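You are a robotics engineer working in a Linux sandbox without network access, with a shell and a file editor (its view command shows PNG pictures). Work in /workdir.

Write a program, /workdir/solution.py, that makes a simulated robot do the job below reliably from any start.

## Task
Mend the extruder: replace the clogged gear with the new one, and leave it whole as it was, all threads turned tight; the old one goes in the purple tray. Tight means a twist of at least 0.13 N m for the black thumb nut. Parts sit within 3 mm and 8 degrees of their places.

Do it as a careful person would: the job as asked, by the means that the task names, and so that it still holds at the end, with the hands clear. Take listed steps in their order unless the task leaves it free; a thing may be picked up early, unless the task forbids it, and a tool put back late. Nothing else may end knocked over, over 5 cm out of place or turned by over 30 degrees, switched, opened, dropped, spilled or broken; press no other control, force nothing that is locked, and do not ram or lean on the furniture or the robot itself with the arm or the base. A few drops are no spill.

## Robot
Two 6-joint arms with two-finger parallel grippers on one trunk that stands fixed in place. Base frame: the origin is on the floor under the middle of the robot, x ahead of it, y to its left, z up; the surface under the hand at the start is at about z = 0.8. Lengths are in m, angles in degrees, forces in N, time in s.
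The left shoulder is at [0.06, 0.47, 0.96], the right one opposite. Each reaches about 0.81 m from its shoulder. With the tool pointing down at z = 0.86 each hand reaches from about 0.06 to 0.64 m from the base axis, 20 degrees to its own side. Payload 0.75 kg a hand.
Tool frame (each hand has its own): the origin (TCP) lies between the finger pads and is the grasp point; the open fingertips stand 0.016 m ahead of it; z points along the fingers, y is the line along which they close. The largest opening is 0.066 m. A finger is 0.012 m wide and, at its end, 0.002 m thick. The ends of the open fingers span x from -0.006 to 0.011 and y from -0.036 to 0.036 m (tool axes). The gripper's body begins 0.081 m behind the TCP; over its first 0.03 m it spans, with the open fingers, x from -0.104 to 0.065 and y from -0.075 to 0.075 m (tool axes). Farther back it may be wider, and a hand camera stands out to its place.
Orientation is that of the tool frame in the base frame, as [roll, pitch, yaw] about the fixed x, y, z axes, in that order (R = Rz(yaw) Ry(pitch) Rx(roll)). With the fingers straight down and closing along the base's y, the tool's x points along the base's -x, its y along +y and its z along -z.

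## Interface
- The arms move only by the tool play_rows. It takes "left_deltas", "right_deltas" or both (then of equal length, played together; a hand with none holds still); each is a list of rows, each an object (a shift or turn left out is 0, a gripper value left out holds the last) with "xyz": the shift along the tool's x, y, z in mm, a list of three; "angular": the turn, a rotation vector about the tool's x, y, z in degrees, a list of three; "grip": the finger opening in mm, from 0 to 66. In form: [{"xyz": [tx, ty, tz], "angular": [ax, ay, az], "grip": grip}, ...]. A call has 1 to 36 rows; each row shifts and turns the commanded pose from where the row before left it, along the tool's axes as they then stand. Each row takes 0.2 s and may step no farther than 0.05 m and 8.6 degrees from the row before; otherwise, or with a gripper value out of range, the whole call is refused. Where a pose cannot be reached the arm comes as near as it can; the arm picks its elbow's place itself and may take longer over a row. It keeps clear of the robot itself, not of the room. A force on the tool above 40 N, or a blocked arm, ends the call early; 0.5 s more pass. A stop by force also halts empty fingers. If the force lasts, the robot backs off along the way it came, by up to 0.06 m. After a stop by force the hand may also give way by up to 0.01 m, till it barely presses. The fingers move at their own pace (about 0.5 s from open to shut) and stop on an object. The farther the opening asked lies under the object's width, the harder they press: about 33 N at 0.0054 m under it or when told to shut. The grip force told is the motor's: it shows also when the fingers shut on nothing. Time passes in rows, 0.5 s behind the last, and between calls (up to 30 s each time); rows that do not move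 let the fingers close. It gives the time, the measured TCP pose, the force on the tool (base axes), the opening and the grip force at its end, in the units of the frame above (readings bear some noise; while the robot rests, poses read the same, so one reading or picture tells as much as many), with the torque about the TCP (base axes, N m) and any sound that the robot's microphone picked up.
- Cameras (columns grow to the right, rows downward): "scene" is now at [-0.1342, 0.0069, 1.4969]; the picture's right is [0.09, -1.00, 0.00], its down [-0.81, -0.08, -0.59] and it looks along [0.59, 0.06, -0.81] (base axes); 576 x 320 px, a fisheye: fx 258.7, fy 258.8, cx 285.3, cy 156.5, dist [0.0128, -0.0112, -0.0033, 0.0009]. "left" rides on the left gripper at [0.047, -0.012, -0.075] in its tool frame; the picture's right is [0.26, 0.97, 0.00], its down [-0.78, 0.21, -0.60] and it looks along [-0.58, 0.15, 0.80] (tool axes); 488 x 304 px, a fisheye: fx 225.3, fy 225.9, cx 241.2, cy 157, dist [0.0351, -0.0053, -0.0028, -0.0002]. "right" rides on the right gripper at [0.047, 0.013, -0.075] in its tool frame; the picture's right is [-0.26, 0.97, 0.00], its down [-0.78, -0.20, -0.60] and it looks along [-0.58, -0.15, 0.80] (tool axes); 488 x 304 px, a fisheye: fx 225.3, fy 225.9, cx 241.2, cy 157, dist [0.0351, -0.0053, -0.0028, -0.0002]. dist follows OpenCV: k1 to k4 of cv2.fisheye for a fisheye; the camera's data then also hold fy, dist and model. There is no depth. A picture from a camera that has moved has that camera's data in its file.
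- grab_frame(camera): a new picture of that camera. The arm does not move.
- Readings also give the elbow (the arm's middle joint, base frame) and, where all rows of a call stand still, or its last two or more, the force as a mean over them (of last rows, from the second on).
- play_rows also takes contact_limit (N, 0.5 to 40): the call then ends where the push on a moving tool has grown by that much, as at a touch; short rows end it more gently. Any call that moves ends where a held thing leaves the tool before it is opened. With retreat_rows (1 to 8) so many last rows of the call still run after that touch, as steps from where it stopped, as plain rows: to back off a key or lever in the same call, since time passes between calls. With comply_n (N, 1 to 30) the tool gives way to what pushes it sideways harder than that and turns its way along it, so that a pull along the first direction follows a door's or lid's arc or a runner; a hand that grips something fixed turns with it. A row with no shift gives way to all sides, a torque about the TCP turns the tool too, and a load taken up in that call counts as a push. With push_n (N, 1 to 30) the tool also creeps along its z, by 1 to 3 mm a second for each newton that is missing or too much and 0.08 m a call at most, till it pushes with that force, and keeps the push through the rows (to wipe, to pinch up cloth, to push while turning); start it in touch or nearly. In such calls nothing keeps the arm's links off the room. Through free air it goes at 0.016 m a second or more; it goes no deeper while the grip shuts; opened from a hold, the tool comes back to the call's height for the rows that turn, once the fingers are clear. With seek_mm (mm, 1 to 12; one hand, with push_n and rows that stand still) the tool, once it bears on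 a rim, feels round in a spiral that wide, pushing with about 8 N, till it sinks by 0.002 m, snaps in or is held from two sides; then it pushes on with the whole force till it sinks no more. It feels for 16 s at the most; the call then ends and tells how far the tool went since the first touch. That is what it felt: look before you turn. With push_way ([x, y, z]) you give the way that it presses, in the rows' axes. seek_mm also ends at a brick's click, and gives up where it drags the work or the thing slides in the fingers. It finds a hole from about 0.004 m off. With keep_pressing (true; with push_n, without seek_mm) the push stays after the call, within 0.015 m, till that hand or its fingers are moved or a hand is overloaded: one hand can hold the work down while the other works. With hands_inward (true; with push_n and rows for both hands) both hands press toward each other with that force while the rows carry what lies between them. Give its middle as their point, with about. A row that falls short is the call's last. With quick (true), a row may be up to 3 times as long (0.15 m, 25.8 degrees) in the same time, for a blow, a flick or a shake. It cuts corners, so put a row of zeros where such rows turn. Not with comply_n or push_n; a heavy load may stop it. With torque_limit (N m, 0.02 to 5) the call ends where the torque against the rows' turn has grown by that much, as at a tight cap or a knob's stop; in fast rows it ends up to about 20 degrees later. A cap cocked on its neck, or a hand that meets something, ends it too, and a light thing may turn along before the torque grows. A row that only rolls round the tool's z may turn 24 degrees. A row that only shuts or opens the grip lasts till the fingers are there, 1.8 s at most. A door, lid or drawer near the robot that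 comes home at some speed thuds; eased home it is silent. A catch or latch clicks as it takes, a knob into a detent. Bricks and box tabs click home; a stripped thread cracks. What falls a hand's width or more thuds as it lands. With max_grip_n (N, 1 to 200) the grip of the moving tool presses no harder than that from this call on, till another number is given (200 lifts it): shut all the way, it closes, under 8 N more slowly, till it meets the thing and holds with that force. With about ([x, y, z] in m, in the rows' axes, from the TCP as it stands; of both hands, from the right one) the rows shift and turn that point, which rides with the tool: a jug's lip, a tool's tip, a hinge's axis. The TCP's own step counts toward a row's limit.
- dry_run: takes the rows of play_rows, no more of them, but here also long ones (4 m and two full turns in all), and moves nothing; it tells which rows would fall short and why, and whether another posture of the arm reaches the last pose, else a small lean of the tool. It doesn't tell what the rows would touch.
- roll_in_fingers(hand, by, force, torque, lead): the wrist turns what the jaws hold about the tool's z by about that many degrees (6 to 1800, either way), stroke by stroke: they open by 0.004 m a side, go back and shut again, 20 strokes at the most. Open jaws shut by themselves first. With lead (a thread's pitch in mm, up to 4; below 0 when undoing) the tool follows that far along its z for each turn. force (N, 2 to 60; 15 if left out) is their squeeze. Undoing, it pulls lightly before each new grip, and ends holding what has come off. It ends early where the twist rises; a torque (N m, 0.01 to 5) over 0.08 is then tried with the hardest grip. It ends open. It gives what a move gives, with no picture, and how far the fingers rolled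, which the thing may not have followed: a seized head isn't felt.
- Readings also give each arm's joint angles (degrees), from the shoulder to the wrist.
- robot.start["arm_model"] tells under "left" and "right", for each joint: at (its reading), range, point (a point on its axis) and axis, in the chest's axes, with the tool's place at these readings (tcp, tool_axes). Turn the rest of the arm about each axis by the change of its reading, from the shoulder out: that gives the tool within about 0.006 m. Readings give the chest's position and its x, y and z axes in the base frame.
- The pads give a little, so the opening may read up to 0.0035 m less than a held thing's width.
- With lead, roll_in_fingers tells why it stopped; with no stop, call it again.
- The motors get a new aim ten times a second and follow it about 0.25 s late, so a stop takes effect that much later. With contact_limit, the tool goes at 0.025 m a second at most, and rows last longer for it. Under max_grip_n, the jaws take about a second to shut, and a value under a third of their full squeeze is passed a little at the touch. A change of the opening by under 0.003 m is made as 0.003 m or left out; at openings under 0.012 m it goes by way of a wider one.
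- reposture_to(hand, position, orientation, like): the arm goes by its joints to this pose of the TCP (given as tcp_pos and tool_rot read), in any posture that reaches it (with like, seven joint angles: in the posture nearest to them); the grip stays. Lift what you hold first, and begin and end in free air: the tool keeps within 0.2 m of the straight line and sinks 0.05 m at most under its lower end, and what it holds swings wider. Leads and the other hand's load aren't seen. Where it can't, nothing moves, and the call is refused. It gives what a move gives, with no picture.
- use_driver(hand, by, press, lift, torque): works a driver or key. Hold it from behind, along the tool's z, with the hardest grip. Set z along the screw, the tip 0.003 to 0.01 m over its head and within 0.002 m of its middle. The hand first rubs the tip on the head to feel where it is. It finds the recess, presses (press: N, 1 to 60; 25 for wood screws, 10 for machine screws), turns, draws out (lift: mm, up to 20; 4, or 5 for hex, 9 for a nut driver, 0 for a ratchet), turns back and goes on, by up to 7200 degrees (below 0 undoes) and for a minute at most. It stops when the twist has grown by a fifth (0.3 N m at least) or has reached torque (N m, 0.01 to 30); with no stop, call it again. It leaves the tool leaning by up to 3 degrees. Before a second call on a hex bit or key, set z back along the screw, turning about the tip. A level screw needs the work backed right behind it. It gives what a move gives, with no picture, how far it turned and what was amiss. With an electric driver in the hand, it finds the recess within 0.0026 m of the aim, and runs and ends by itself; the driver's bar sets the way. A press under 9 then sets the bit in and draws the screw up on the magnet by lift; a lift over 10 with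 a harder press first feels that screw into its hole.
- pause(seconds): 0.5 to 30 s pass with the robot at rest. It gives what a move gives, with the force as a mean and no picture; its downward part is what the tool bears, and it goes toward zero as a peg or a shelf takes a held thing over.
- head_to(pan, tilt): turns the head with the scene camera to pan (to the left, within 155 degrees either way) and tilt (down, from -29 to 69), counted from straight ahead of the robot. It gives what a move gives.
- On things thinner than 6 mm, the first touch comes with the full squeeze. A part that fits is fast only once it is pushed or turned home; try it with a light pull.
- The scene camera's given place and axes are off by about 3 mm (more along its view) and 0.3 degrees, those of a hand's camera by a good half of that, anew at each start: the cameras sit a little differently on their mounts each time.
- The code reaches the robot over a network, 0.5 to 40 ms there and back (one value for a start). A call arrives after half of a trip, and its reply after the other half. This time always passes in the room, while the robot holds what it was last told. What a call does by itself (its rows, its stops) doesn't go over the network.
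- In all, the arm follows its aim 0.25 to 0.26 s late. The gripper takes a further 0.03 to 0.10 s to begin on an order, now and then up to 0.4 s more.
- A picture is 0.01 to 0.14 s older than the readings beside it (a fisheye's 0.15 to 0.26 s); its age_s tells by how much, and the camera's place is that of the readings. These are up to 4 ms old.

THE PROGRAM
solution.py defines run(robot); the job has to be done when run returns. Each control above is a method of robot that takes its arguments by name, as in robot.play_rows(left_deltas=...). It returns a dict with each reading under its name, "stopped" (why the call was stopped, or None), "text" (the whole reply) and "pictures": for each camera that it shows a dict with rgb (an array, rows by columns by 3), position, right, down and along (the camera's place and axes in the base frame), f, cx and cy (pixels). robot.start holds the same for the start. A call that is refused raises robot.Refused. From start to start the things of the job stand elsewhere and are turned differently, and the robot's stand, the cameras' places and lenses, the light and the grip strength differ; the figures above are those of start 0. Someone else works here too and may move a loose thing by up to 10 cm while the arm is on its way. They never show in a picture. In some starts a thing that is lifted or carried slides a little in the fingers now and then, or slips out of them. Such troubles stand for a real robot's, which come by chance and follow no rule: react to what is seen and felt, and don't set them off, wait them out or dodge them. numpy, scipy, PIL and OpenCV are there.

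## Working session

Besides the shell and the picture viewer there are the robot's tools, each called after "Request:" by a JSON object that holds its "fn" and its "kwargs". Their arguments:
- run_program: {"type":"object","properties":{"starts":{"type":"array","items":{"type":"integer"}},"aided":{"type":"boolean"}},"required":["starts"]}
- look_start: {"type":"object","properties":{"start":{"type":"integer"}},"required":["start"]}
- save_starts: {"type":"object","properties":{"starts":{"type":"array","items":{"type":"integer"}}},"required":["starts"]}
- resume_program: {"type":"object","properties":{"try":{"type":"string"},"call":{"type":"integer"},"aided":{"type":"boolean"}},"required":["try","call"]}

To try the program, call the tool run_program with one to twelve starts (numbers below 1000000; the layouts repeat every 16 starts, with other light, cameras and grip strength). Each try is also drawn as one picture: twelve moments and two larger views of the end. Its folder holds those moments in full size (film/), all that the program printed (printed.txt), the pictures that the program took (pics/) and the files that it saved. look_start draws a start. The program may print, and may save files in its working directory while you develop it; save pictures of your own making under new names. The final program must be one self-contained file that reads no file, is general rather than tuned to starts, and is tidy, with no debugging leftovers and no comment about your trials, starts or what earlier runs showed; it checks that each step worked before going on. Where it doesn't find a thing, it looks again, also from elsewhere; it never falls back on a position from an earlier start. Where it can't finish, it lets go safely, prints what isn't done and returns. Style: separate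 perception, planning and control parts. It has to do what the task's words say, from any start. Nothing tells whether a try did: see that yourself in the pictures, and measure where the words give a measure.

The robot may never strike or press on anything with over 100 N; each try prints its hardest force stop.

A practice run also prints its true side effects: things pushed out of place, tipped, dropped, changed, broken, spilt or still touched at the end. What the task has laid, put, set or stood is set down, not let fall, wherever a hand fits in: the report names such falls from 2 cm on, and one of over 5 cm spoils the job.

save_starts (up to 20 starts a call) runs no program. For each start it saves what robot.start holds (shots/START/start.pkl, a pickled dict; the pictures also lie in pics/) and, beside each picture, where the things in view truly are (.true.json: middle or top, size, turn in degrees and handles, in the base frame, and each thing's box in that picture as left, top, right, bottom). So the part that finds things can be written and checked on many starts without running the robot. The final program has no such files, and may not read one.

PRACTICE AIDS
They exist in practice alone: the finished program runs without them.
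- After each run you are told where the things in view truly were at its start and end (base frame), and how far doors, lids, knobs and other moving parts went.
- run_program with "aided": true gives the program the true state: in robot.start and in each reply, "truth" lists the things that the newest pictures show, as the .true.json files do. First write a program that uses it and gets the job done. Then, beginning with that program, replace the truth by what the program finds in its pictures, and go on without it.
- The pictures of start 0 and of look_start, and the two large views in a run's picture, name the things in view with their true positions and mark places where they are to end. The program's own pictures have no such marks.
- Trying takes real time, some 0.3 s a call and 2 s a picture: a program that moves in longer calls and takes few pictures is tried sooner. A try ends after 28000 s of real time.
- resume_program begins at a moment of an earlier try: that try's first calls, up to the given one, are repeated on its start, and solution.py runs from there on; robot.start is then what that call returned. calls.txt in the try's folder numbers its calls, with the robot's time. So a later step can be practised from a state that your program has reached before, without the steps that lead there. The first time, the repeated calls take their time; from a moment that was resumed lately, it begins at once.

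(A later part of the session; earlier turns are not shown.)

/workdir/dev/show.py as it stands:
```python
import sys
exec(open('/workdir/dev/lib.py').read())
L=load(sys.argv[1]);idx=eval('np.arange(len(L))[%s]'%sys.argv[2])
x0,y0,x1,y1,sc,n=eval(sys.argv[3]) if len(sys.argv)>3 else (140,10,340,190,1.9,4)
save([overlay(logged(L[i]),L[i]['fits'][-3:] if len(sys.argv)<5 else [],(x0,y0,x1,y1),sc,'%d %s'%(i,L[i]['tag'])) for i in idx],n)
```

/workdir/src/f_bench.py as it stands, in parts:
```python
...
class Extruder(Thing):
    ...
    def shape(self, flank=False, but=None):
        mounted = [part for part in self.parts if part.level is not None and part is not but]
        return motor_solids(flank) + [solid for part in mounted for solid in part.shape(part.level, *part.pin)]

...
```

View /workdir/dev/a.png

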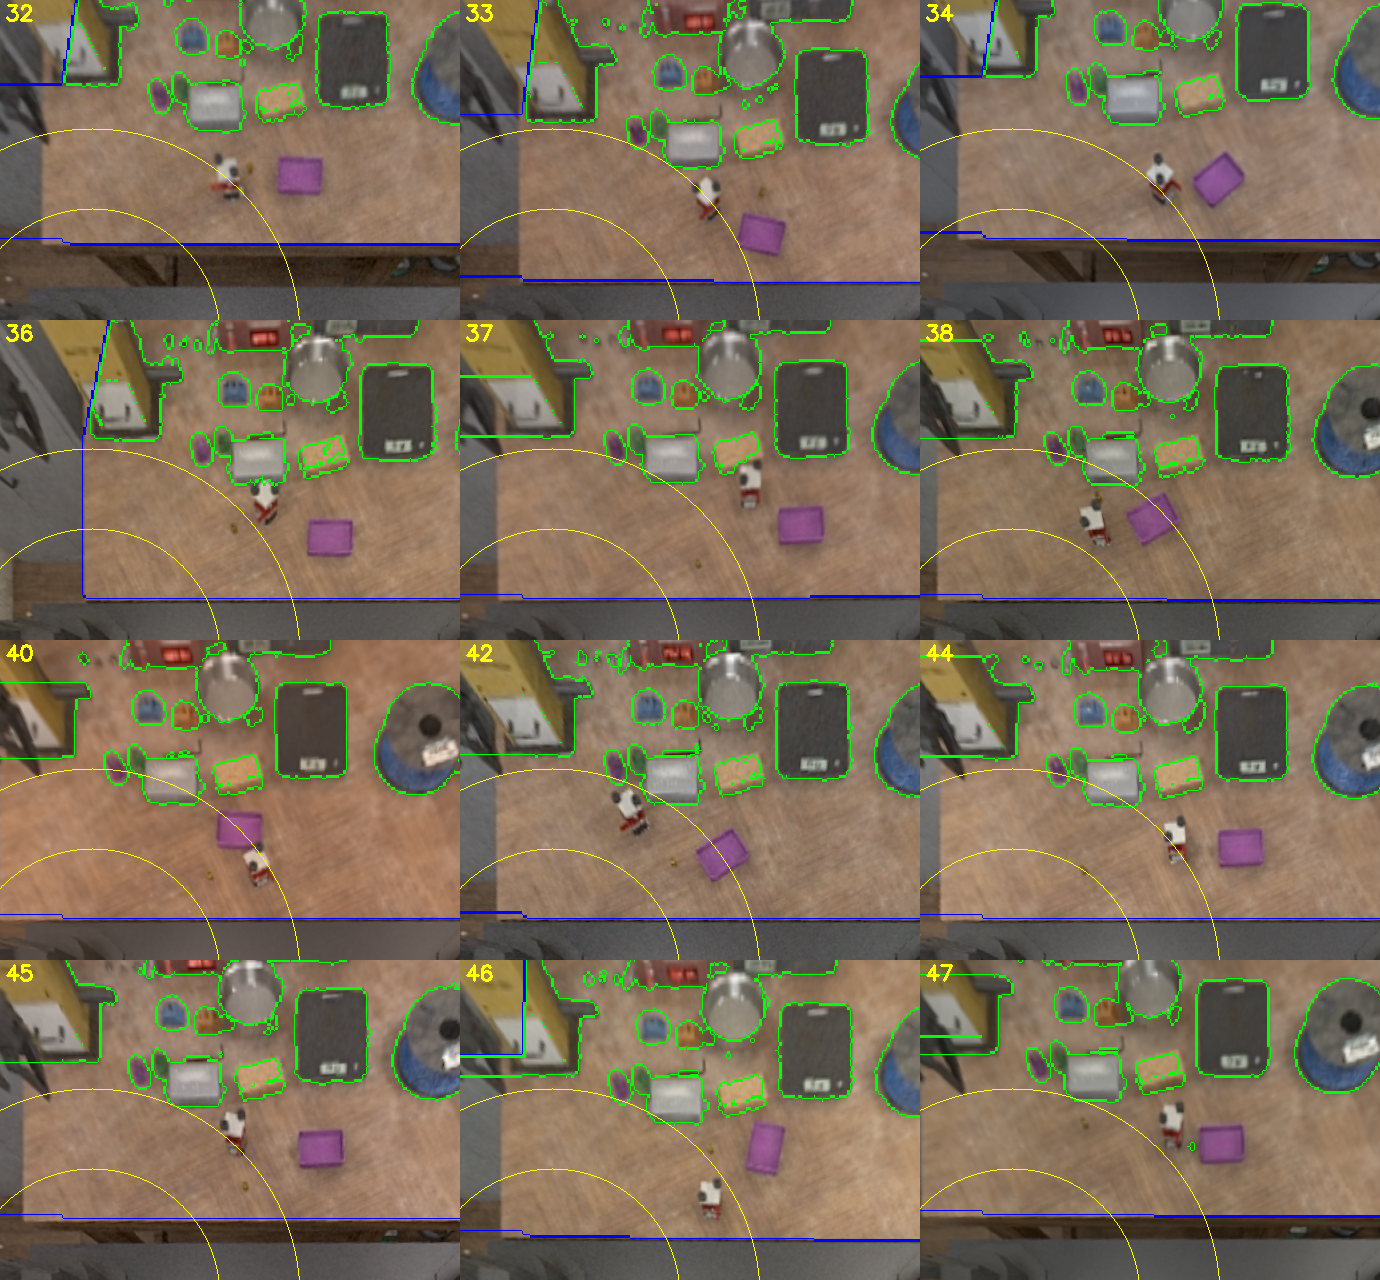

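```bash
cd /workdir; tail -22 runs/033_start42/trace.txt | cut -c1-420; tail -8 runs/033_start42/calls.txt | cut -c1-300; python3 - <<'E'
import cv2,glob
f=sorted(glob.glob('/workdir/runs/033_start42/film/*'));print(f)
im=cv2.imread(f[-3]);print(im.shape)
cv2.imwrite('/workdir/dev/a.png',cv2.resize(im[0:im.shape[0]*6//10,0:im.shape[1]//2],None,fx=3,fy=3,interpolation=cv2.INTER_CUBIC))
E
```

```text
[228 301]    #36 draw_off <424.1 249.6 909.7 y-28.8 t0.4,0.4> j6 2 op 41.3 F [-0.1 -0.4 -1.9] extmot(409,253,39) y-120 t0 newgea(335,161,10) y82 t0 extcov(416,248,92) y-120 t1 blanut(294,250,6) y-2 t0 blanut(435,366,6) y20 t0
[228 301]       fit[3] 0.96 n152 <421.9 250.5 890.1 y-119.5 t0.7,-0.1> moved [-0.  -0.  -0.2] in tool [ 2.3 -0.  19.7] tilt [-0.5 -0.3]
[228 301]       fit[14] 0.94 n118 <421.7 251.8 801.3 y-119.6 t0.3,-0.2> moved [ 0.4 -0.1  1.3] in tool [  2.7   1.8 108.4] tilt [-0.2 -0.6]
[228 301]   < draw_off = True 
[228 301]  > put_aside [421.7 251.8]
[228 301]   > set_down <522.2 440.1 819.7 y178.7 t0.5,-0.3> 4
[229 306]    !! stopped in row 15 (left hand): the force on the tool passed its limit at 52 N (the readings are from after the stop); the commanded pose is now the measured one [] clock: 305.5|left_tcp_pos: [0.5069, 0.4161, 0.8517]|left_tool_rot: [179.0, -1.2, 173.0]|left_contact_force: [-5.4, -0.8, 3.3]|left_ft_torque: [0.1, -1.31, 0.07]|left_width: 0.0413|left_finger_force: 33.3|left_joint angles: [7.3, 27.8, 0.0, 
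[229 306]  !!! RECOVER the left arm was stopped: stopped in row 15 (left hand): the force on the tool passed its limit at 52 N (the readings are from after the stop); the commanded pose is now the measured one
[229 306]  > put_aside [421.7 251.8]
[229 306]   > set_down <522.2 440.1 819.7 y179.5 t0.5,-0.3> 4
[230 307]    !! stopped in row 2 (left hand): the force on the tool passed its limit at 43 N (the readings are from after the stop); the commanded pose is now the measured one [] clock: 307.2|left_tcp_pos: [0.5087, 0.4164, 0.8488]|left_tool_rot: [178.5, -0.3, 173.3]|left_contact_force: [-5.8, -1.1, 4.1]|left_ft_torque: [0.07, -1.6, 0.09]|left_width: 0.0413|left_finger_force: 32.9|left_joint angles: [7.5, 27.8, 0.0, 9
[230 307]  !!! RECOVER the left arm was stopped: stopped in row 2 (left hand): the force on the tool passed its limit at 43 N (the readings are from after the stop); the commanded pose is now the measured one
[230 307]  > put_aside [421.7 251.8]
[230 307]   > set_down <522.2 440.1 819.7 y179.8 t0.5,-0.3> 4
[231 309]    !! stopped in row 1 (left hand): the force on the tool passed its limit at 42 N (the readings are from after the stop); the commanded pose is now the measured one [] clock: 308.7|left_tcp_pos: [0.5087, 0.4176, 0.8475]|left_tool_rot: [178.4, -0.2, 173.4]|left_contact_force: [-6.1, -0.7, 3.0]|left_ft_torque: [0.02, -1.61, 0.08]|left_width: 0.0413|left_finger_force: 32.6|left_joint angles: [7.4, 27.9, 0.0, 
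[231 309]  !!! RECOVER the left arm was stopped: stopped in row 1 (left hand): the force on the tool passed its limit at 42 N (the readings are from after the stop); the commanded pose is now the measured one
[231 309]  > put_aside [421.7 251.8]
[231 309]   > set_down <522.2 440.1 819.7 y179.8 t0.5,-0.3> 4
[233 310]    !! stopped in row 1 (left hand): the force on the tool passed its limit at 40 N (the readings are from after the stop); the commanded pose is now the measured one [] clock: 310.1|left_tcp_pos: [0.5085, 0.418, 0.846]|left_tool_rot: [178.5, -0.2, 173.6]|left_contact_force: [-11.1, -0.6, 4.4]|left_ft_torque: [-0.02, -2.18, 0.23]|left_width: 0.0413|left_finger_force: 33.4|left_joint angles: [7.3, 28.0, 0.0, 
[233 310]  > put_aside [512.9 421.5]
[233 310]   > set_down <522.2 440.1 819.7 y179.9 t0.5,-0.3> 4
[234 311]    !! stopped in row 1 (left hand): the force on the tool passed its limit at 48 N (the readings are from after the stop); the commanded pose is now the measured one [] clock: 311.1|left_tcp_pos: [0.5074, 0.4176, 0.8466]|left_tool_rot: [178.4, -0.6, 173.8]|left_contact_force: [-9.1, 0.5, 4.4]|left_ft_torque: [-0.03, -2.08, 0.19]|left_width: 0.0413|left_finger_force: 33.2|left_joint angles: [7.4, 28.0, 0.0, 
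228 301.2 s grab_frame
229 305.5 s play_rows
230 307.2 s play_rows
231 308.7 s play_rows
232 309.4 s play_rows
233 310.1 s play_rows
234 311.1 s play_rows
235 311.9 s play_rows
['/workdir/runs/033_start42/film/00_0s.png', '/workdir/runs/033_start42/film/01_13s.png', '/workdir/runs/033_start42/film/02_43s.png', '/workdir/runs/033_start42/film/03_62s.png', '/workdir/runs/033_start42/film/04_79s.png', '/workdir/runs/033_start42/film/05_105s.png', '/workdir/runs/033_start42/film/06_125s.png', '/workdir/runs/033_start42/film/07_158s.png', '/workdir/runs/033_start42/film/08_187s.png', '/workdir/runs/033_start42/film/09_225s.png', '/workdir/runs/033_start42/film/10_279s.png', '/workdir/runs/033_start42/film/11_312s.png']
(400, 640, 3)
```

View /workdir/dev/a.png

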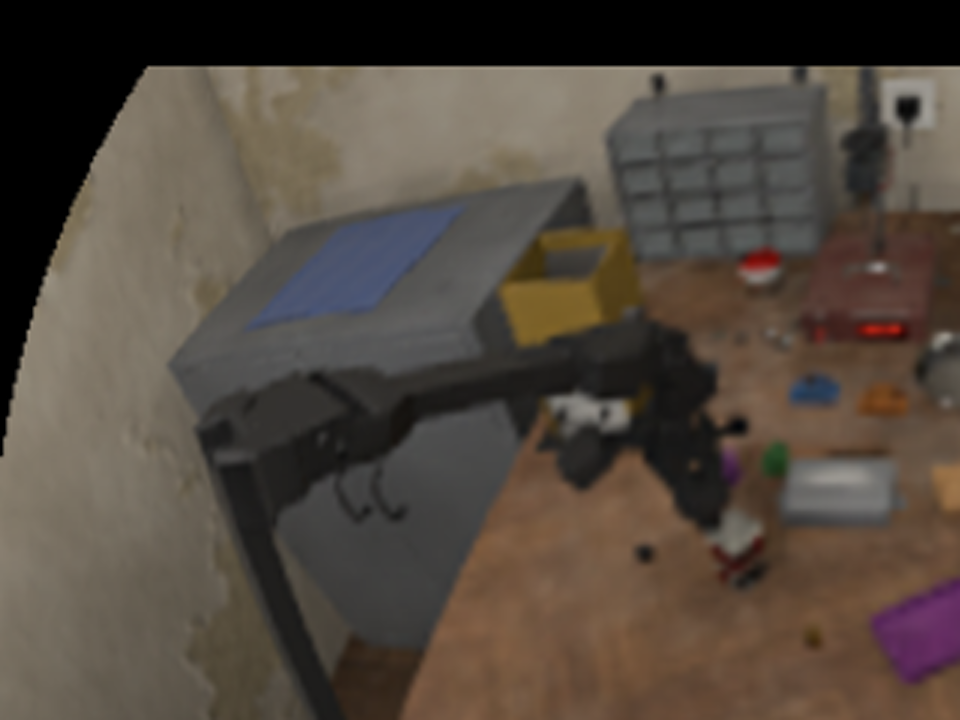

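```bash
cd /workdir; grep -n "draw_off\|stroke\|STEP" runs/033_start45/trace.txt | sed -E 's/ extcov\([^)]*\) y-?[0-9]+ t0//; s/ newgea\([^)]*\) y-?[0-9]+ t0//; s/ +/ /g' | cut -c1-220 | head -70; for r in 32 33 34 36 37 38 40 42 44 46 47; do echo == $r; grep "#.*draw_off" -B8 runs/033_start$r/trace.txt | grep "#" | sed -E 's/.*(#[0-9]+ [a-z_]+).*(extmot[^ ]* y-?[0-9]+ t[0-9]+).*/\1 \2/' | head -4 | tr '\n' '|'; echo; done
```

```text
1:[0 0] === STEP 0 survey
33:[28 42] === STEP 1 bring_near
35:[28 42] === STEP 2 remove first nut
43:[41 59] stroke first nut 55.00 14 = 0.84 level 73.12
48:[50 72] stroke first nut 300.00 7 = 4.77 level 73.78
53:[59 84] stroke first nut 300.00 7 = 2.12 level 74.44
58:[68 97] stroke first nut 300.00 7 = 1.07 level 75.10
63:[77 109] stroke first nut 300.00 7 = 0.19 level 75.77
68:[86 122] stroke first nut 300.00 7 = 2.01 level 76.43
73:[95 135] stroke first nut 300.00 7 = 1.02 level 77.10
78:[104 147] stroke first nut 300.00 7 = 1.05 level 77.50
87:[114 158] > draw_off first nut
89:[117 160] #21 draw_off <441.6 91.9 903.7 y-45.1 t0.1,-0.8> j6 -0 op 18.2 F [ 0.8 -1. -2.3] extmot(417,110,39) y-89 t0 blanut(410,126,80) y-89 t0 blanut(441,96,90) y30 t1
92:[120 163] < draw_off = False 
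99:[131 178] stroke first nut 300.00 7 = 297.98 level 77.50
105:[138 188] > draw_off first nut
107:[141 191] #25 draw_off <442.4 84.4 915.6 y-43.1 t0.1,-1.0> j6 2 op 18.6 F [-3.1 3.3 -1.4] extmot(442,120,39) y-153 t0 blanut(453,134,80) y-153 t0 blanut(441,90,100) y119 t2
110:[141 191] < draw_off = True 
117:[151 203] === STEP 3 remove second nut
125:[164 218] stroke second nut 55.00 14 = 1.23 level 73.12
130:[173 230] stroke second nut 300.00 7 = 1.42 level 73.78
135:[182 243] stroke second nut 300.00 7 = 0.19 level 74.45
140:[191 255] stroke second nut 300.00 7 = 0.94 level 75.11
145:[200 268] stroke second nut 300.00 7 = 4.25 level 75.77
150:[209 282] stroke second nut 300.00 7 = 3.99 level 76.43
155:[218 294] stroke second nut 300.00 7 = 1.63 level 77.09
160:[227 307] stroke second nut 300.00 7 = 2.96 level 77.50
166:[234 315] > draw_off second nut
168:[237 317] #37 draw_off <440.3 140.0 906.0 y-42.9 t-0.2,-1.0> j6 -1 op 18.6 F [ 0.8 0.6 -1.4] extmot(433,129,39) y-132 t0 blanut(438,146,91) y-2 t1 blanut(358,194,6) y121 t0
171:[240 321] < draw_off = False 
178:[251 336] stroke second nut 300.00 7 = 298.30 level 77.50
187:[261 347] > draw_off second nut
189:[264 350] #42 draw_off <431.2 143.6 905.9 y-44.0 t-0.5,-0.9> j6 -2 op 18.6 F [ 0.5 -0.3 -3.4] extmot(415,144,39) y172 t0 blanut(430,149,91) y89 t2 blanut(358,194,6) y121 t0
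192:[267 352] < draw_off = False 
199:[278 368] stroke second nut 300.00 7 = 298.85 level 77.50
205:[285 377] > draw_off second nut
207:[288 379] #46 draw_off <426.9 141.6 904.9 y-42.8 t0.2,-0.8> j6 -1 op 18.6 F [ 0.8 0.3 -1.2] extmot(428,133,39) y-98 t0 blanut(426,146,91) y179 t1 blanut(358,194,6) y121 t0
231:[304 410] === STEP 4 remove cover
239:[312 420] > draw_off cover
241:[315 424] #52 draw_off <438.4 126.8 903.8 y-8.7 t0.0,-0.4> j6 34 op 41.3 F [ 0. -0.1 -2.4] extmot(427,133,39) y-99 t0 extcov(435,132,88) y-99 t1 blanut(440,251,6) y-53 t0 blanut(358,194,6) y121 t0
244:[315 424] < draw_off = True 
251:[323 435] === STEP 5 discard
259:[331 444] > draw_off old gear
261:[334 448] #56 draw_off <437.6 127.1 897.2 y-54.3 t-0.1,-0.1> j6 -12 op 13.4 F [-0.1 -0.8 -2.7] extmot(427,134,39) y-98 t0 blanut(440,251,6) y-53 t0 blanut(358,194,6) y121 t0 clogea(435,133,80) y-98 t1
264:[334 448] < draw_off = True 
272:[344 461] === STEP 6 refit new gear
308:[372 492] === STEP 7 refit cover
344:[402 526] === STEP 8 screw_on first nut
380:[440 569] stroke first nut -300.00 9 = -9.30 level 76.75
385:[449 582] stroke first nut -300.00 9 = -1.31 level 76.09
390:[458 595] stroke first nut -300.00 9 = -1.33 level 75.43
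395:[467 607] stroke first nut -300.00 9 = -14.45 level 74.79
400:[476 621] stroke first nut -300.00 9 = -4.31 level 74.13
405:[485 634] stroke first nut -300.00 9 = -6.61 level 73.48
410:[494 644] stroke first nut -137.31 9 = -10.97 level 73.20
415:[503 653] stroke first nut -55.00 9 = 1.02 level 73.08
420:[512 662] stroke first nut -55.00 9 = -9.10 level 73.00
425:[521 671] stroke first nut -55.00 9 = -51.42 level 73.00
427:[521 671] === STEP 9 screw_on second nut
459:[555 712] stroke second nut -300.00 9 = -10.00 level 76.76
464:[564 726] stroke second nut -300.00 9 = -0.59 level 76.09
469:[573 739] stroke second nut -300.00 9 = -0.25 level 75.42
474:[582 752] stroke second nut -300.00 9 = -1.62 level 74.76
479:[591 765] stroke second nut -300.00 9 = 0.20 level 74.09
484:[600 778] stroke second nut -300.00 9 = -2.80 level 73.43
489:[609 787] stroke second nut -115.06 9 = -1.89 level 73.18
494:[618 796] stroke second nut -55.00 9 = -0.27 level 73.06
499:[627 804] stroke second nut -55.00 9 = -35.16 level 73.02
501:[627 804] === STEP 10 tighten
605:[745 972] === STEP 11 put_back
== 32
#19 close_in extmot(405,130,39) y-128 t0|#20 draw_off extmot(405,130,39) y-128 t0|#31 close_in extmot(410,134,39) y-141 t0|#32 close_in extmot(410,134,39) y-141 t0|
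== 33
#19 close_in extmot(364,78,39) y-128 t0|#20 draw_off extmot(364,78,39) y-128 t0|#31 close_in extmot(366,80,39) y-115 t0|#32 close_in extmot(366,80,39) y-115 t0|
== 34
#21 close_in extmot(402,89,39) y-43 t0|#22 draw_off extmot(402,89,39) y-43 t0|#33 close_in extmot(398,92,39) y-12 t0|#34 draw_off extmot(397,92,39) y-14 t0|
== 36
#23 close_in extmot(327,63,39) y-111 t0|#24 close_in extmot(327,63,39) y-111 t0|#25 draw_off extmot(327,63,39) y-111 t0|#36 close_in extmot(329,70,39) y-110 t0|
== 37
#24 close_in extmot(355,74,39) y-82 t0|#25 draw_off extmot(355,74,39) y-81 t0|#36 close_in extmot(355,75,39) y-73 t0|#37 draw_off extmot(355,75,39) y-73 t0|
== 38
#19 close_in extmot(338,241,39) y-66 t0|#20 draw_off extmot(338,241,39) y-65 t0|#31 close_in extmot(336,245,39) y-33 t0|#32 draw_off extmot(334,245,39) y-37 t0|
== 40
#19 close_in extmot(295,51,39) y-47 t0|#20 close_in extmot(295,51,39) y-47 t0|#21 draw_off extmot(296,51,39) y-48 t0|#32 close_in extmot(294,56,39) y-35 t0|
== 42
#19 close_in extmot(407,254,39) y-119 t0|#20 draw_off extmot(407,254,39) y-120 t0|#31 close_in extmot(409,253,39) y-121 t0|#32 draw_off extmot(409,254,39) y-120 t0|
== 44
#19 close_in extmot(354,56,39) y-79 t0|#20 draw_off extmot(354,55,39) y-80 t0|#31 close_in extmot(355,61,39) y-64 t0|#32 draw_off extmot(355,61,39) y-65 t0|
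== 46
#19 close_in extmot(258,73,39) y-90 t0|#20 draw_off extmot(258,72,39) y-91 t0|#31 close_in extmot(256,75,39) y-77 t0|#32 draw_off extmot(255,75,39) y-78 t0|
== 47
#25 close_in extmot(397,100,39) y-92 t0|#26 draw_off extmot(399,100,39) y-92 t0|#37 close_in extmot(395,105,39) y-86 t0|#38 draw_off extmot(395,105,39) y-86 t0|
```

```bash
cd /workdir; sed -n '79,92p;161,171p;184,192p;204,215p' runs/033_start45/trace.txt | sed -E 's/ extcov\([^)]*\) y-?[0-9]+ t0//; s/ newgea\([^)]*\) y-?[0-9]+ t0//; s/ +/ /g' | cut -c1-200; python3 dev/show.py 033_start45 "[20,21,36,37,42,46,25,47]" "170,40,330,190,2.2,4"
```

```text
[104 147] > close_in first nut <0.7 -0.0 20.3 y75.2 t0.0,0.0> () 35
[106 150] land <443.1 90.1 899.0 y-14.7 t0.3,-0.2> miss [ 0. -1.1 2.4] trim [-0.9 -0. 0.3]
[107 150] #19 close_in <443.1 89.0 901.4 y165.4 t-0.3,0.3> j6 -150 op 35.2 F [ 0.4 -0.2 2.4] extmot(418,110,39) y-90 t0 blanut(411,125,80) y-90 t0 blanut(442,94,84) y-119 t0
[107 150] fit[23] 0.89 n223 <428.6 104.9 801.3 y-89.8 t-0.3,0.2> moved [ 0. -0.1 1.3] in tool [-18.5 -12.1 99.9] tilt [-0. 0.]
[109 152] land <443.0 90.0 899.3 y-14.6 t0.3,-0.2> miss [ 0.9 0.5 -1.4] trim [-1.4 -0.4 1.1]
[110 152] #20 close_in <443.9 90.6 897.9 y165.4 t-0.6,0.2> j6 -150 op 35.2 F [ 0.6 -0.5 0.7] extmot(418,110,39) y-90 t0 blanut(411,125,80) y-90 t0 blanut(442,94,84) y-119 t0
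[110 152] fit[23] 0.90 n233 <428.8 105.1 801.2 y-89.7 t-0.3,0.2> moved [0.1 0.2 1.2] in tool [-19.3 -10.3 96.5] tilt [ 0.3 -0. ]
[111 153] shut_on 18.50 18.2
[114 158] > draw_off first nut
[115 158] shut_on 18.50 18.2
[117 160] #21 draw_off <441.6 91.9 903.7 y-45.1 t0.1,-0.8> j6 -0 op 18.2 F [ 0.8 -1. -2.3] extmot(417,110,39) y-89 t0 blanut(410,126,80) y-89 t0 blanut(441,96,90) y30 t1
[117 160] fit[3] 0.96 n55 <442.8 91.3 882.2 y-89.7 t-0.1,-0.2> moved [-0.3 0.7 -1.7] in tool [-1.5 0.3 21.5] tilt [0.5 0.3]
[117 160] fit[20] 0.97 n179 <426.3 107.1 802.5 y-89.7 t0.0,-0.7> moved [-2.4 2. 2.5] in tool [ 20.4 -0.9 101.5] tilt [0.2 0.1]
[120 163] < draw_off = False 
[227 307] > close_in second nut <0.7 -0.0 20.3 y124.7 t0.0,0.0> () 35
[229 310] land <442.6 139.8 899.0 y-12.5 t0.4,0.4> miss [-1.4 -1.2 0.4] trim [ 0.1 1.1 -1.4]
[230 310] #36 close_in <441.2 138.6 899.4 y167.5 t-0.5,-0.4> j6 -151 op 34.6 F [ 0.6 -0.5 1.5] extmot(435,129,39) y-137 t0 blanut(442,144,84) y-152 t0 blanut(358,194,6) y121 t0
[230 310] fit[20] 0.79 n264 <443.1 118.6 801.2 y-137.2 t-0.4,-0.4> moved [-0. 0.1 1.2] in tool [ 5.5 20. 98.1] tilt [0.1 0. ]
[231 311] shut_on 18.50 18.6
[234 315] > draw_off second nut
[235 316] shut_on 18.50 18.6
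[237 317] #37 draw_off <440.3 140.0 906.0 y-42.9 t-0.2,-1.0> j6 -1 op 18.6 F [ 0.8 0.6 -1.4] extmot(433,129,39) y-132 t0 blanut(438,146,91) y-2 t1 blanut(358,194,6) y121 t0
[237 317] fit[3] 0.93 n48 <441.1 140.4 881.5 y-137.2 t-0.2,-0.7> moved [-0.6 1.3 -3.9] in tool [-0.5 0.5 24.5] tilt [0.2 0.2]
[237 317] fit[17] 0.95 n146 <441.7 120.0 802.2 y-131.1 t-1.2,0.0> moved [-1.3 1.4 2.2] in tool [-15.6 -15.3 103.4] tilt [1.5 0.1]
[240 321] < draw_off = False 
[257 342] #41 close_in <433.4 142.2 898.9 y166.4 t-0.6,-0.6> j6 -152 op 35.5 F [0. 0. 1.8] extmot(416,142,39) y168 t0 blanut(433,145,84) y-60 t0 blanut(358,194,6) y121 t0
[257 342] fit[20] 0.93 n238 <416.7 129.9 801.0 y168.0 t-0.3,-0.5> moved [-0.5 -0.2 1. ] in tool [-14.2 17.1 97.6] tilt [ 0.2 -0.1]
[258 343] shut_on 18.50 18.6
[261 347] > draw_off second nut
[262 348] shut_on 18.50 18.6
[264 350] #42 draw_off <431.2 143.6 905.9 y-44.0 t-0.5,-0.9> j6 -2 op 18.6 F [ 0.5 -0.3 -3.4] extmot(415,144,39) y172 t0 blanut(430,149,91) y89 t2 blanut(358,194,6) y121 t0
[264 350] fit[3] 0.93 n55 <432.5 143.4 881.6 y168.0 t-0.3,-0.7> moved [-0.7 1.3 -4. ] in tool [-1.2 0.4 24.3] tilt [0. 0.3]
[264 350] fit[17] 0.93 n216 <412.7 132.5 802.2 y171.3 t1.1,-1.1> moved [-3.9 2.6 2.2] in tool [ 5. -22.6 103.4] tilt [-1.2 1. ]
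[267 352] < draw_off = False 
[282 373] shut_on 18.50 18.6
[285 377] > draw_off second nut
[286 378] shut_on 18.50 18.6
[288 379] #46 draw_off <426.9 141.6 904.9 y-42.8 t0.2,-0.8> j6 -1 op 18.6 F [ 0.8 0.3 -1.2] extmot(428,133,39) y-98 t0 blanut(426,146,91) y179 t1 blanut(358,194,6) y121 t0
[288 379] fit[3] 0.81 n55 <428.0 141.3 881.2 y111.3 t-0.1,-0.6> moved [-0.5 1.1 -3.5] in tool [-1.3 0.4 23.6] tilt [ 0.4 -0.1]
[288 379] fit[17] 0.06 n108 <415.2 151.3 799.9 y99.5 t-0.0,-0.0> moved [ 2.8 0.3 -0.1] in tool [ 13.9 -1.7 105.2] tilt [0.7 0.5]
[288 379] !!! RECOVER the extruder is not where it was
[289 380] > find extruder
[291 384] #47 find <376.0 182.1 992.1 y-42.3 t-0.1,0.1> j6 -0 op 18.6 F [ 0.3 0.3 -1.4] extmot(428,133,39) y-98 t0 blanut(375,186,178) y180 t0 blanut(358,194,6) y121 t0
[291 384] fit[3] 0.79 n48 <377.7 181.2 967.7 y111.8 t-0.4,0.3> moved [-0.2 0.8 -0.8] in tool [-1.7 0.4 24.4] tilt [ 0.4 -0. ]
[291 384] fit[17] 0.16 n18 <437.4 145.4 800.5 y98.4 t-0.0,-0.0> moved [25. -5.6 0.5] in tool [-69.5 14.1 191.9] tilt [-0.2 0. ]
[291 384] fit[2] 0.75 n38 <330.4 83.9 799.8 y0.0 t-0.0,0.0> moved [ 1.1 -3.7 -0.2] in tool [ -31.8 -103.4 192.3] tilt [-0.1 0. ]
```

View /workdir/dev/a.png

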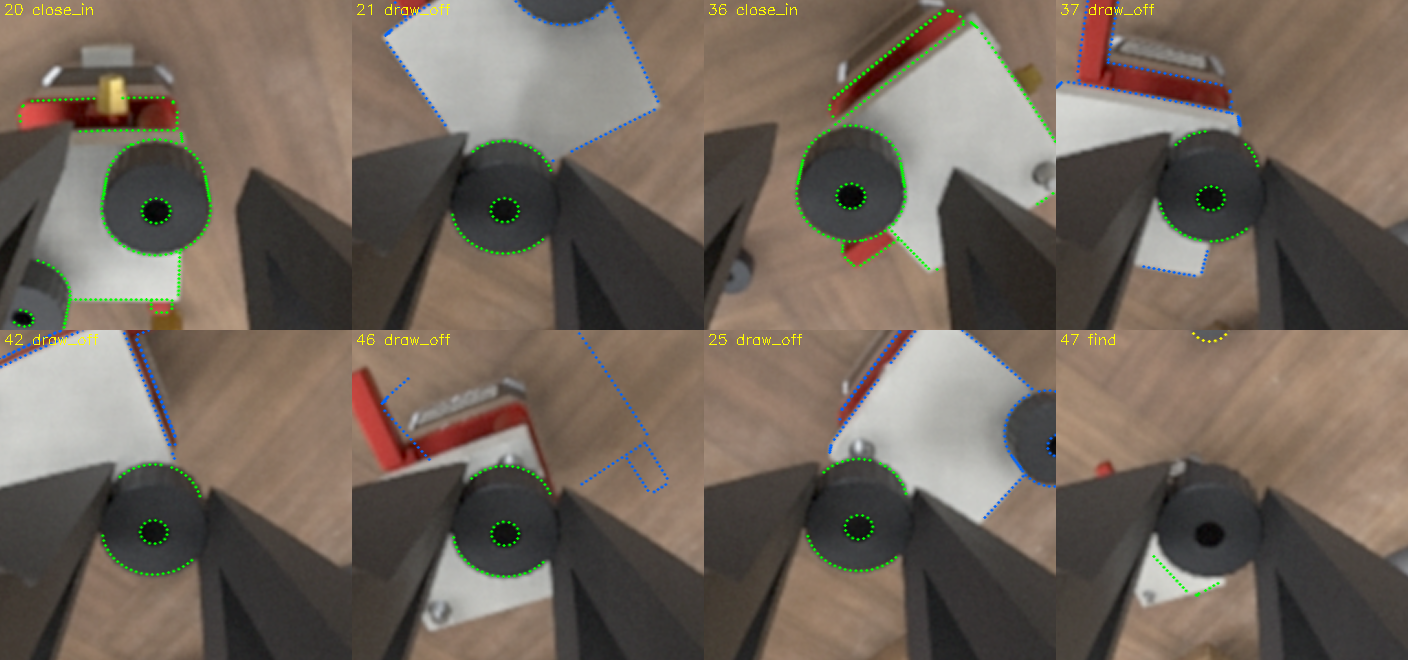

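```bash
cd /workdir; grep -l "lost what" runs/*/trace.txt; for r in $(grep -l "lost what" runs/*/trace.txt); do n=$(grep -n "RECOVER.*lost" $r | cut -d: -f1); for k in $n; do echo "== $r"; sed -n "$((k-6)),$((k+4))p" $r | grep -v "fit\[" | sed -E 's/ +/ /g; s/F \[[^]]*\]//' | cut -c1-260; done; done
```

```text
runs/026_start0/trace.txt
== runs/026_start0/trace.txt
[306 387] > offer cover 90
[308 390] #53 place <414.0 137.4 926.7 y-57.8 t1.6,-1.6> j6 -15 op 41.1  extmot(406,144,39) y-146 t0 newgea(411,137,54) y-36 t0 extcov(410,133,106) y-147 t1 blanut(510,213,6) y-15 t0 blanut(420,242,6) y-15 t0 clogea(456,-24,14) y-94 t0
[309 392] !! stopped in row 1 (left hand): the held thing left the tool; the commanded pose is now the measured one [] clock: 391.6|left_tcp_pos: [0.4164, 0.1453, 0.9152]|left_tool_rot: [-179.8, -1.7, 123.4]|left_contact_force: [-0.9, 1.0, 0.0]|left_ft_torque:
[309 392] !!! RECOVER the left arm was stopped: stopped in row 1 (left hand): the held thing left the tool; the commanded pose is now the measured one
[310 392] !!! RECOVER the left hand lost what it held
[311 393] !!! RECOVER the left hand lost what it held
== runs/026_start0/trace.txt
[308 390] #53 place <414.0 137.4 926.7 y-57.8 t1.6,-1.6> j6 -15 op 41.1  extmot(406,144,39) y-146 t0 newgea(411,137,54) y-36 t0 extcov(410,133,106) y-147 t1 blanut(510,213,6) y-15 t0 blanut(420,242,6) y-15 t0 clogea(456,-24,14) y-94 t0
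[309 392] !! stopped in row 1 (left hand): the held thing left the tool; the commanded pose is now the measured one [] clock: 391.6|left_tcp_pos: [0.4164, 0.1453, 0.9152]|left_tool_rot: [-179.8, -1.7, 123.4]|left_contact_force: [-0.9, 1.0, 0.0]|left_ft_torque:
[309 392] !!! RECOVER the left arm was stopped: stopped in row 1 (left hand): the held thing left the tool; the commanded pose is now the measured one
[310 392] !!! RECOVER the left hand lost what it held
[311 393] !!! RECOVER the left hand lost what it held
```

```bash
cd /workdir; for r in $(grep -l "left the tool" runs/*/trace.txt); do n=$(grep -n "RECOVER.*left the tool" $r | cut -d: -f1); for k in $n; do echo "== $r"; sed -n "$((k-7)),$((k+3))p" $r | grep -v "fit\[" | sed -E 's/ +/ /g; s/F \[[^]]*\]//; s/; the commanded pose is now the measured one//; s/\|left_tool.*//' | cut -c1-260; done; done
```

```text
== runs/026_start0/trace.txt
[305 385] shut_on 41.20 41.1
[306 387] > put_on cover
[306 387] > offer cover 90
[308 390] #53 place <414.0 137.4 926.7 y-57.8 t1.6,-1.6> j6 -15 op 41.1  extmot(406,144,39) y-146 t0 newgea(411,137,54) y-36 t0 extcov(410,133,106) y-147 t1 blanut(510,213,6) y-15 t0 blanut(420,242,6) y-15 t0 clogea(456,-24,14) y-94 t0
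[309 392] !! stopped in row 1 (left hand): the held thing left the tool [] clock: 391.6|left_tcp_pos: [0.4164, 0.1453, 0.9152]
[309 392] !!! RECOVER the left arm was stopped: stopped in row 1 (left hand): the held thing left the tool
[310 392] !!! RECOVER the left hand lost what it held
[311 393] !!! RECOVER the left hand lost what it held
== runs/027_start5/trace.txt
[364 432] land <320.2 176.5 820.9 y132.1 t1.2,4.3> miss [ 0. -0.4 1.5] trim [-0.2 2.2 -2.5]
[365 432] NO READINGS
[365 432] #70 close_in <320.2 176.1 822.4 y-48.0 t-1.5,-3.9> j6 5 op 35.1  extmot(354,69,39) y-62 t0 newgea(362,73,54) y24 t0 extcov(362,73,69) y-62 t0 blanut(316,173,6) y62 t0
[366 433] shut_on 18.50 18.7
[367 435] !! stopped in row 8 (left hand): the held thing left the tool [] clock: 434.8|left_tcp_pos: [0.3173, 0.1672, 0.9321]
[367 435] !!! RECOVER the left arm was stopped: stopped in row 8 (left hand): the held thing left the tool
[369 436] > find first nut
[371 438] NO READINGS
[371 438] #71 find <285.8 202.0 992.0 y-49.9 t-0.4,0.5> j6 -0 op 35.1  extmot(354,69,39) y-62 t0 newgea(362,73,54) y24 t0 extcov(362,73,69) y-62 t0 blanut(301,129,6) y-79 t180
== runs/027_start9/trace.txt
[359 435] search extruder [391.9 108.4] 135 = False 
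[361 442] !! stopped in row 6 (left hand): the held thing left the tool ['heard: thud, thud'] clock: 442.2|left_tcp_pos: [0.3706, 0.0704, 0.9909]
[361 442] !!! RECOVER the left arm was stopped: stopped in row 6 (left hand): the held thing left the tool
[363 444] > find cover
[366 447] NO READINGS
[366 447] #68 find <342.5 105.4 990.4 y-52.3 t-0.2,0.2> j6 -0 op 35.0  extmot(383,107,39) y-53 t0 newgea(390,112,54) y33 t0 extcov(29,105,-639) y115 t90 blanut(441,211,6) y73 t0 blanut(363,232,6) y68 t0 clogea(470,-36,14) y85 t0
== runs/029_start11/trace.txt
[444 560] land <440.2 358.9 820.6 y-91.4 t0.0,0.0> miss [-0.3 -0.3 -0.7] trim [-0.5 -0. -1.3]
[445 560] #82 close_in <439.9 358.6 819.9 y88.9 t-0.4,0.4> j6 105 op 43.4  extmot(360,303,39) y-122 t0 newgea(367,298,54) y-89 t0 extcov(368,298,69) y-123 t0 blanut(436,364,6) y149 t0
[446 560] shut_on 18.50 18.9
[447 562] > start_nut second nut
[447 562] > offer second nut 243.06
[448 563] !! stopped in row 2 (left hand): the held thing left the tool [] clock: 562.7|left_tcp_pos: [0.437, 0.3635, 0.8573]
[448 563] !!! RECOVER the left arm was stopped: stopped in row 2 (left hand): the held thing left the tool
[451 566] > find second nut
[454 570] #83 find <396.9 369.5 990.4 y-16.5 t-0.4,-0.1> j6 0 op 35.0  extmot(360,303,39) y-122 t0 extcov(368,298,69) y-123 t0 blanut(436,362,6) y-167 t0 blanut(372,277,80) y170 t0 clogea(370,-84,14) y-106 t0
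== runs/033_start33/trace.txt
[115 155] #20 draw_off <375.4 47.2 907.7 y-52.3 t0.6,-0.9> j6 1 op 18.9  extmot(364,78,39) y-128 t0 extcov(371,73,69) y-128 t0 blanut(368,94,80) y-128 t0 blanut(375,50,94) y11 t1
[115 155] < draw_off = True 
[115 155] > put_aside [371.7 70.8]
[115 155] > set_down <369.2 190.5 821.5 y138.9 t-0.4,0.2> 4
[117 159] !! stopped in row 13 (left hand): the held thing left the tool [] clock: 159.2|left_tcp_pos: [0.3684, 0.1947, 0.8418]
[117 159] !!! RECOVER the left arm was stopped: stopped in row 13 (left hand): the held thing left the tool
[120 163] > find first nut
[122 165] #21 find <336.3 221.1 990.1 y-42.5 t-0.3,0.2> j6 -1 op 35.0  extmot(364,78,39) y-128 t0 extcov(371,73,69) y-128 t0 blanut(367,192,6) y31 t0
== runs/033_start44/trace.txt
[211 279] #32 draw_off <346.2 69.8 905.8 y-53.5 t-0.3,0.1> j6 1 op 18.5  extmot(355,61,39) y-65 t0 extcov(362,64,69) y-66 t0 blanut(342,72,91) y57 t1 blanut(308,160,6) y52 t0
[211 279] < draw_off = True 
[211 279] > put_aside [365. 62.6]
[211 279] > set_down <399.6 180.2 822.3 y140.5 t0.2,0.1> 4
[212 282] !! stopped in row 11 (left hand): the held thing left the tool [] clock: 282.2|left_tcp_pos: [0.3986, 0.1841, 0.8426]
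[212 282] !!! RECOVER the left arm was stopped: stopped in row 11 (left hand): the held thing left the tool
[215 286] > find second nut
[217 288] #33 find <366.0 208.5 992.0 y-40.3 t-0.3,0.4> j6 0 op 35.0  extmot(355,61,39) y-65 t0 newgea(319,287,10) y169 t0 extcov(362,64,69) y-66 t0 blanut(397,181,6) y69 t0 blanut(308,160,6) y52 t0
```

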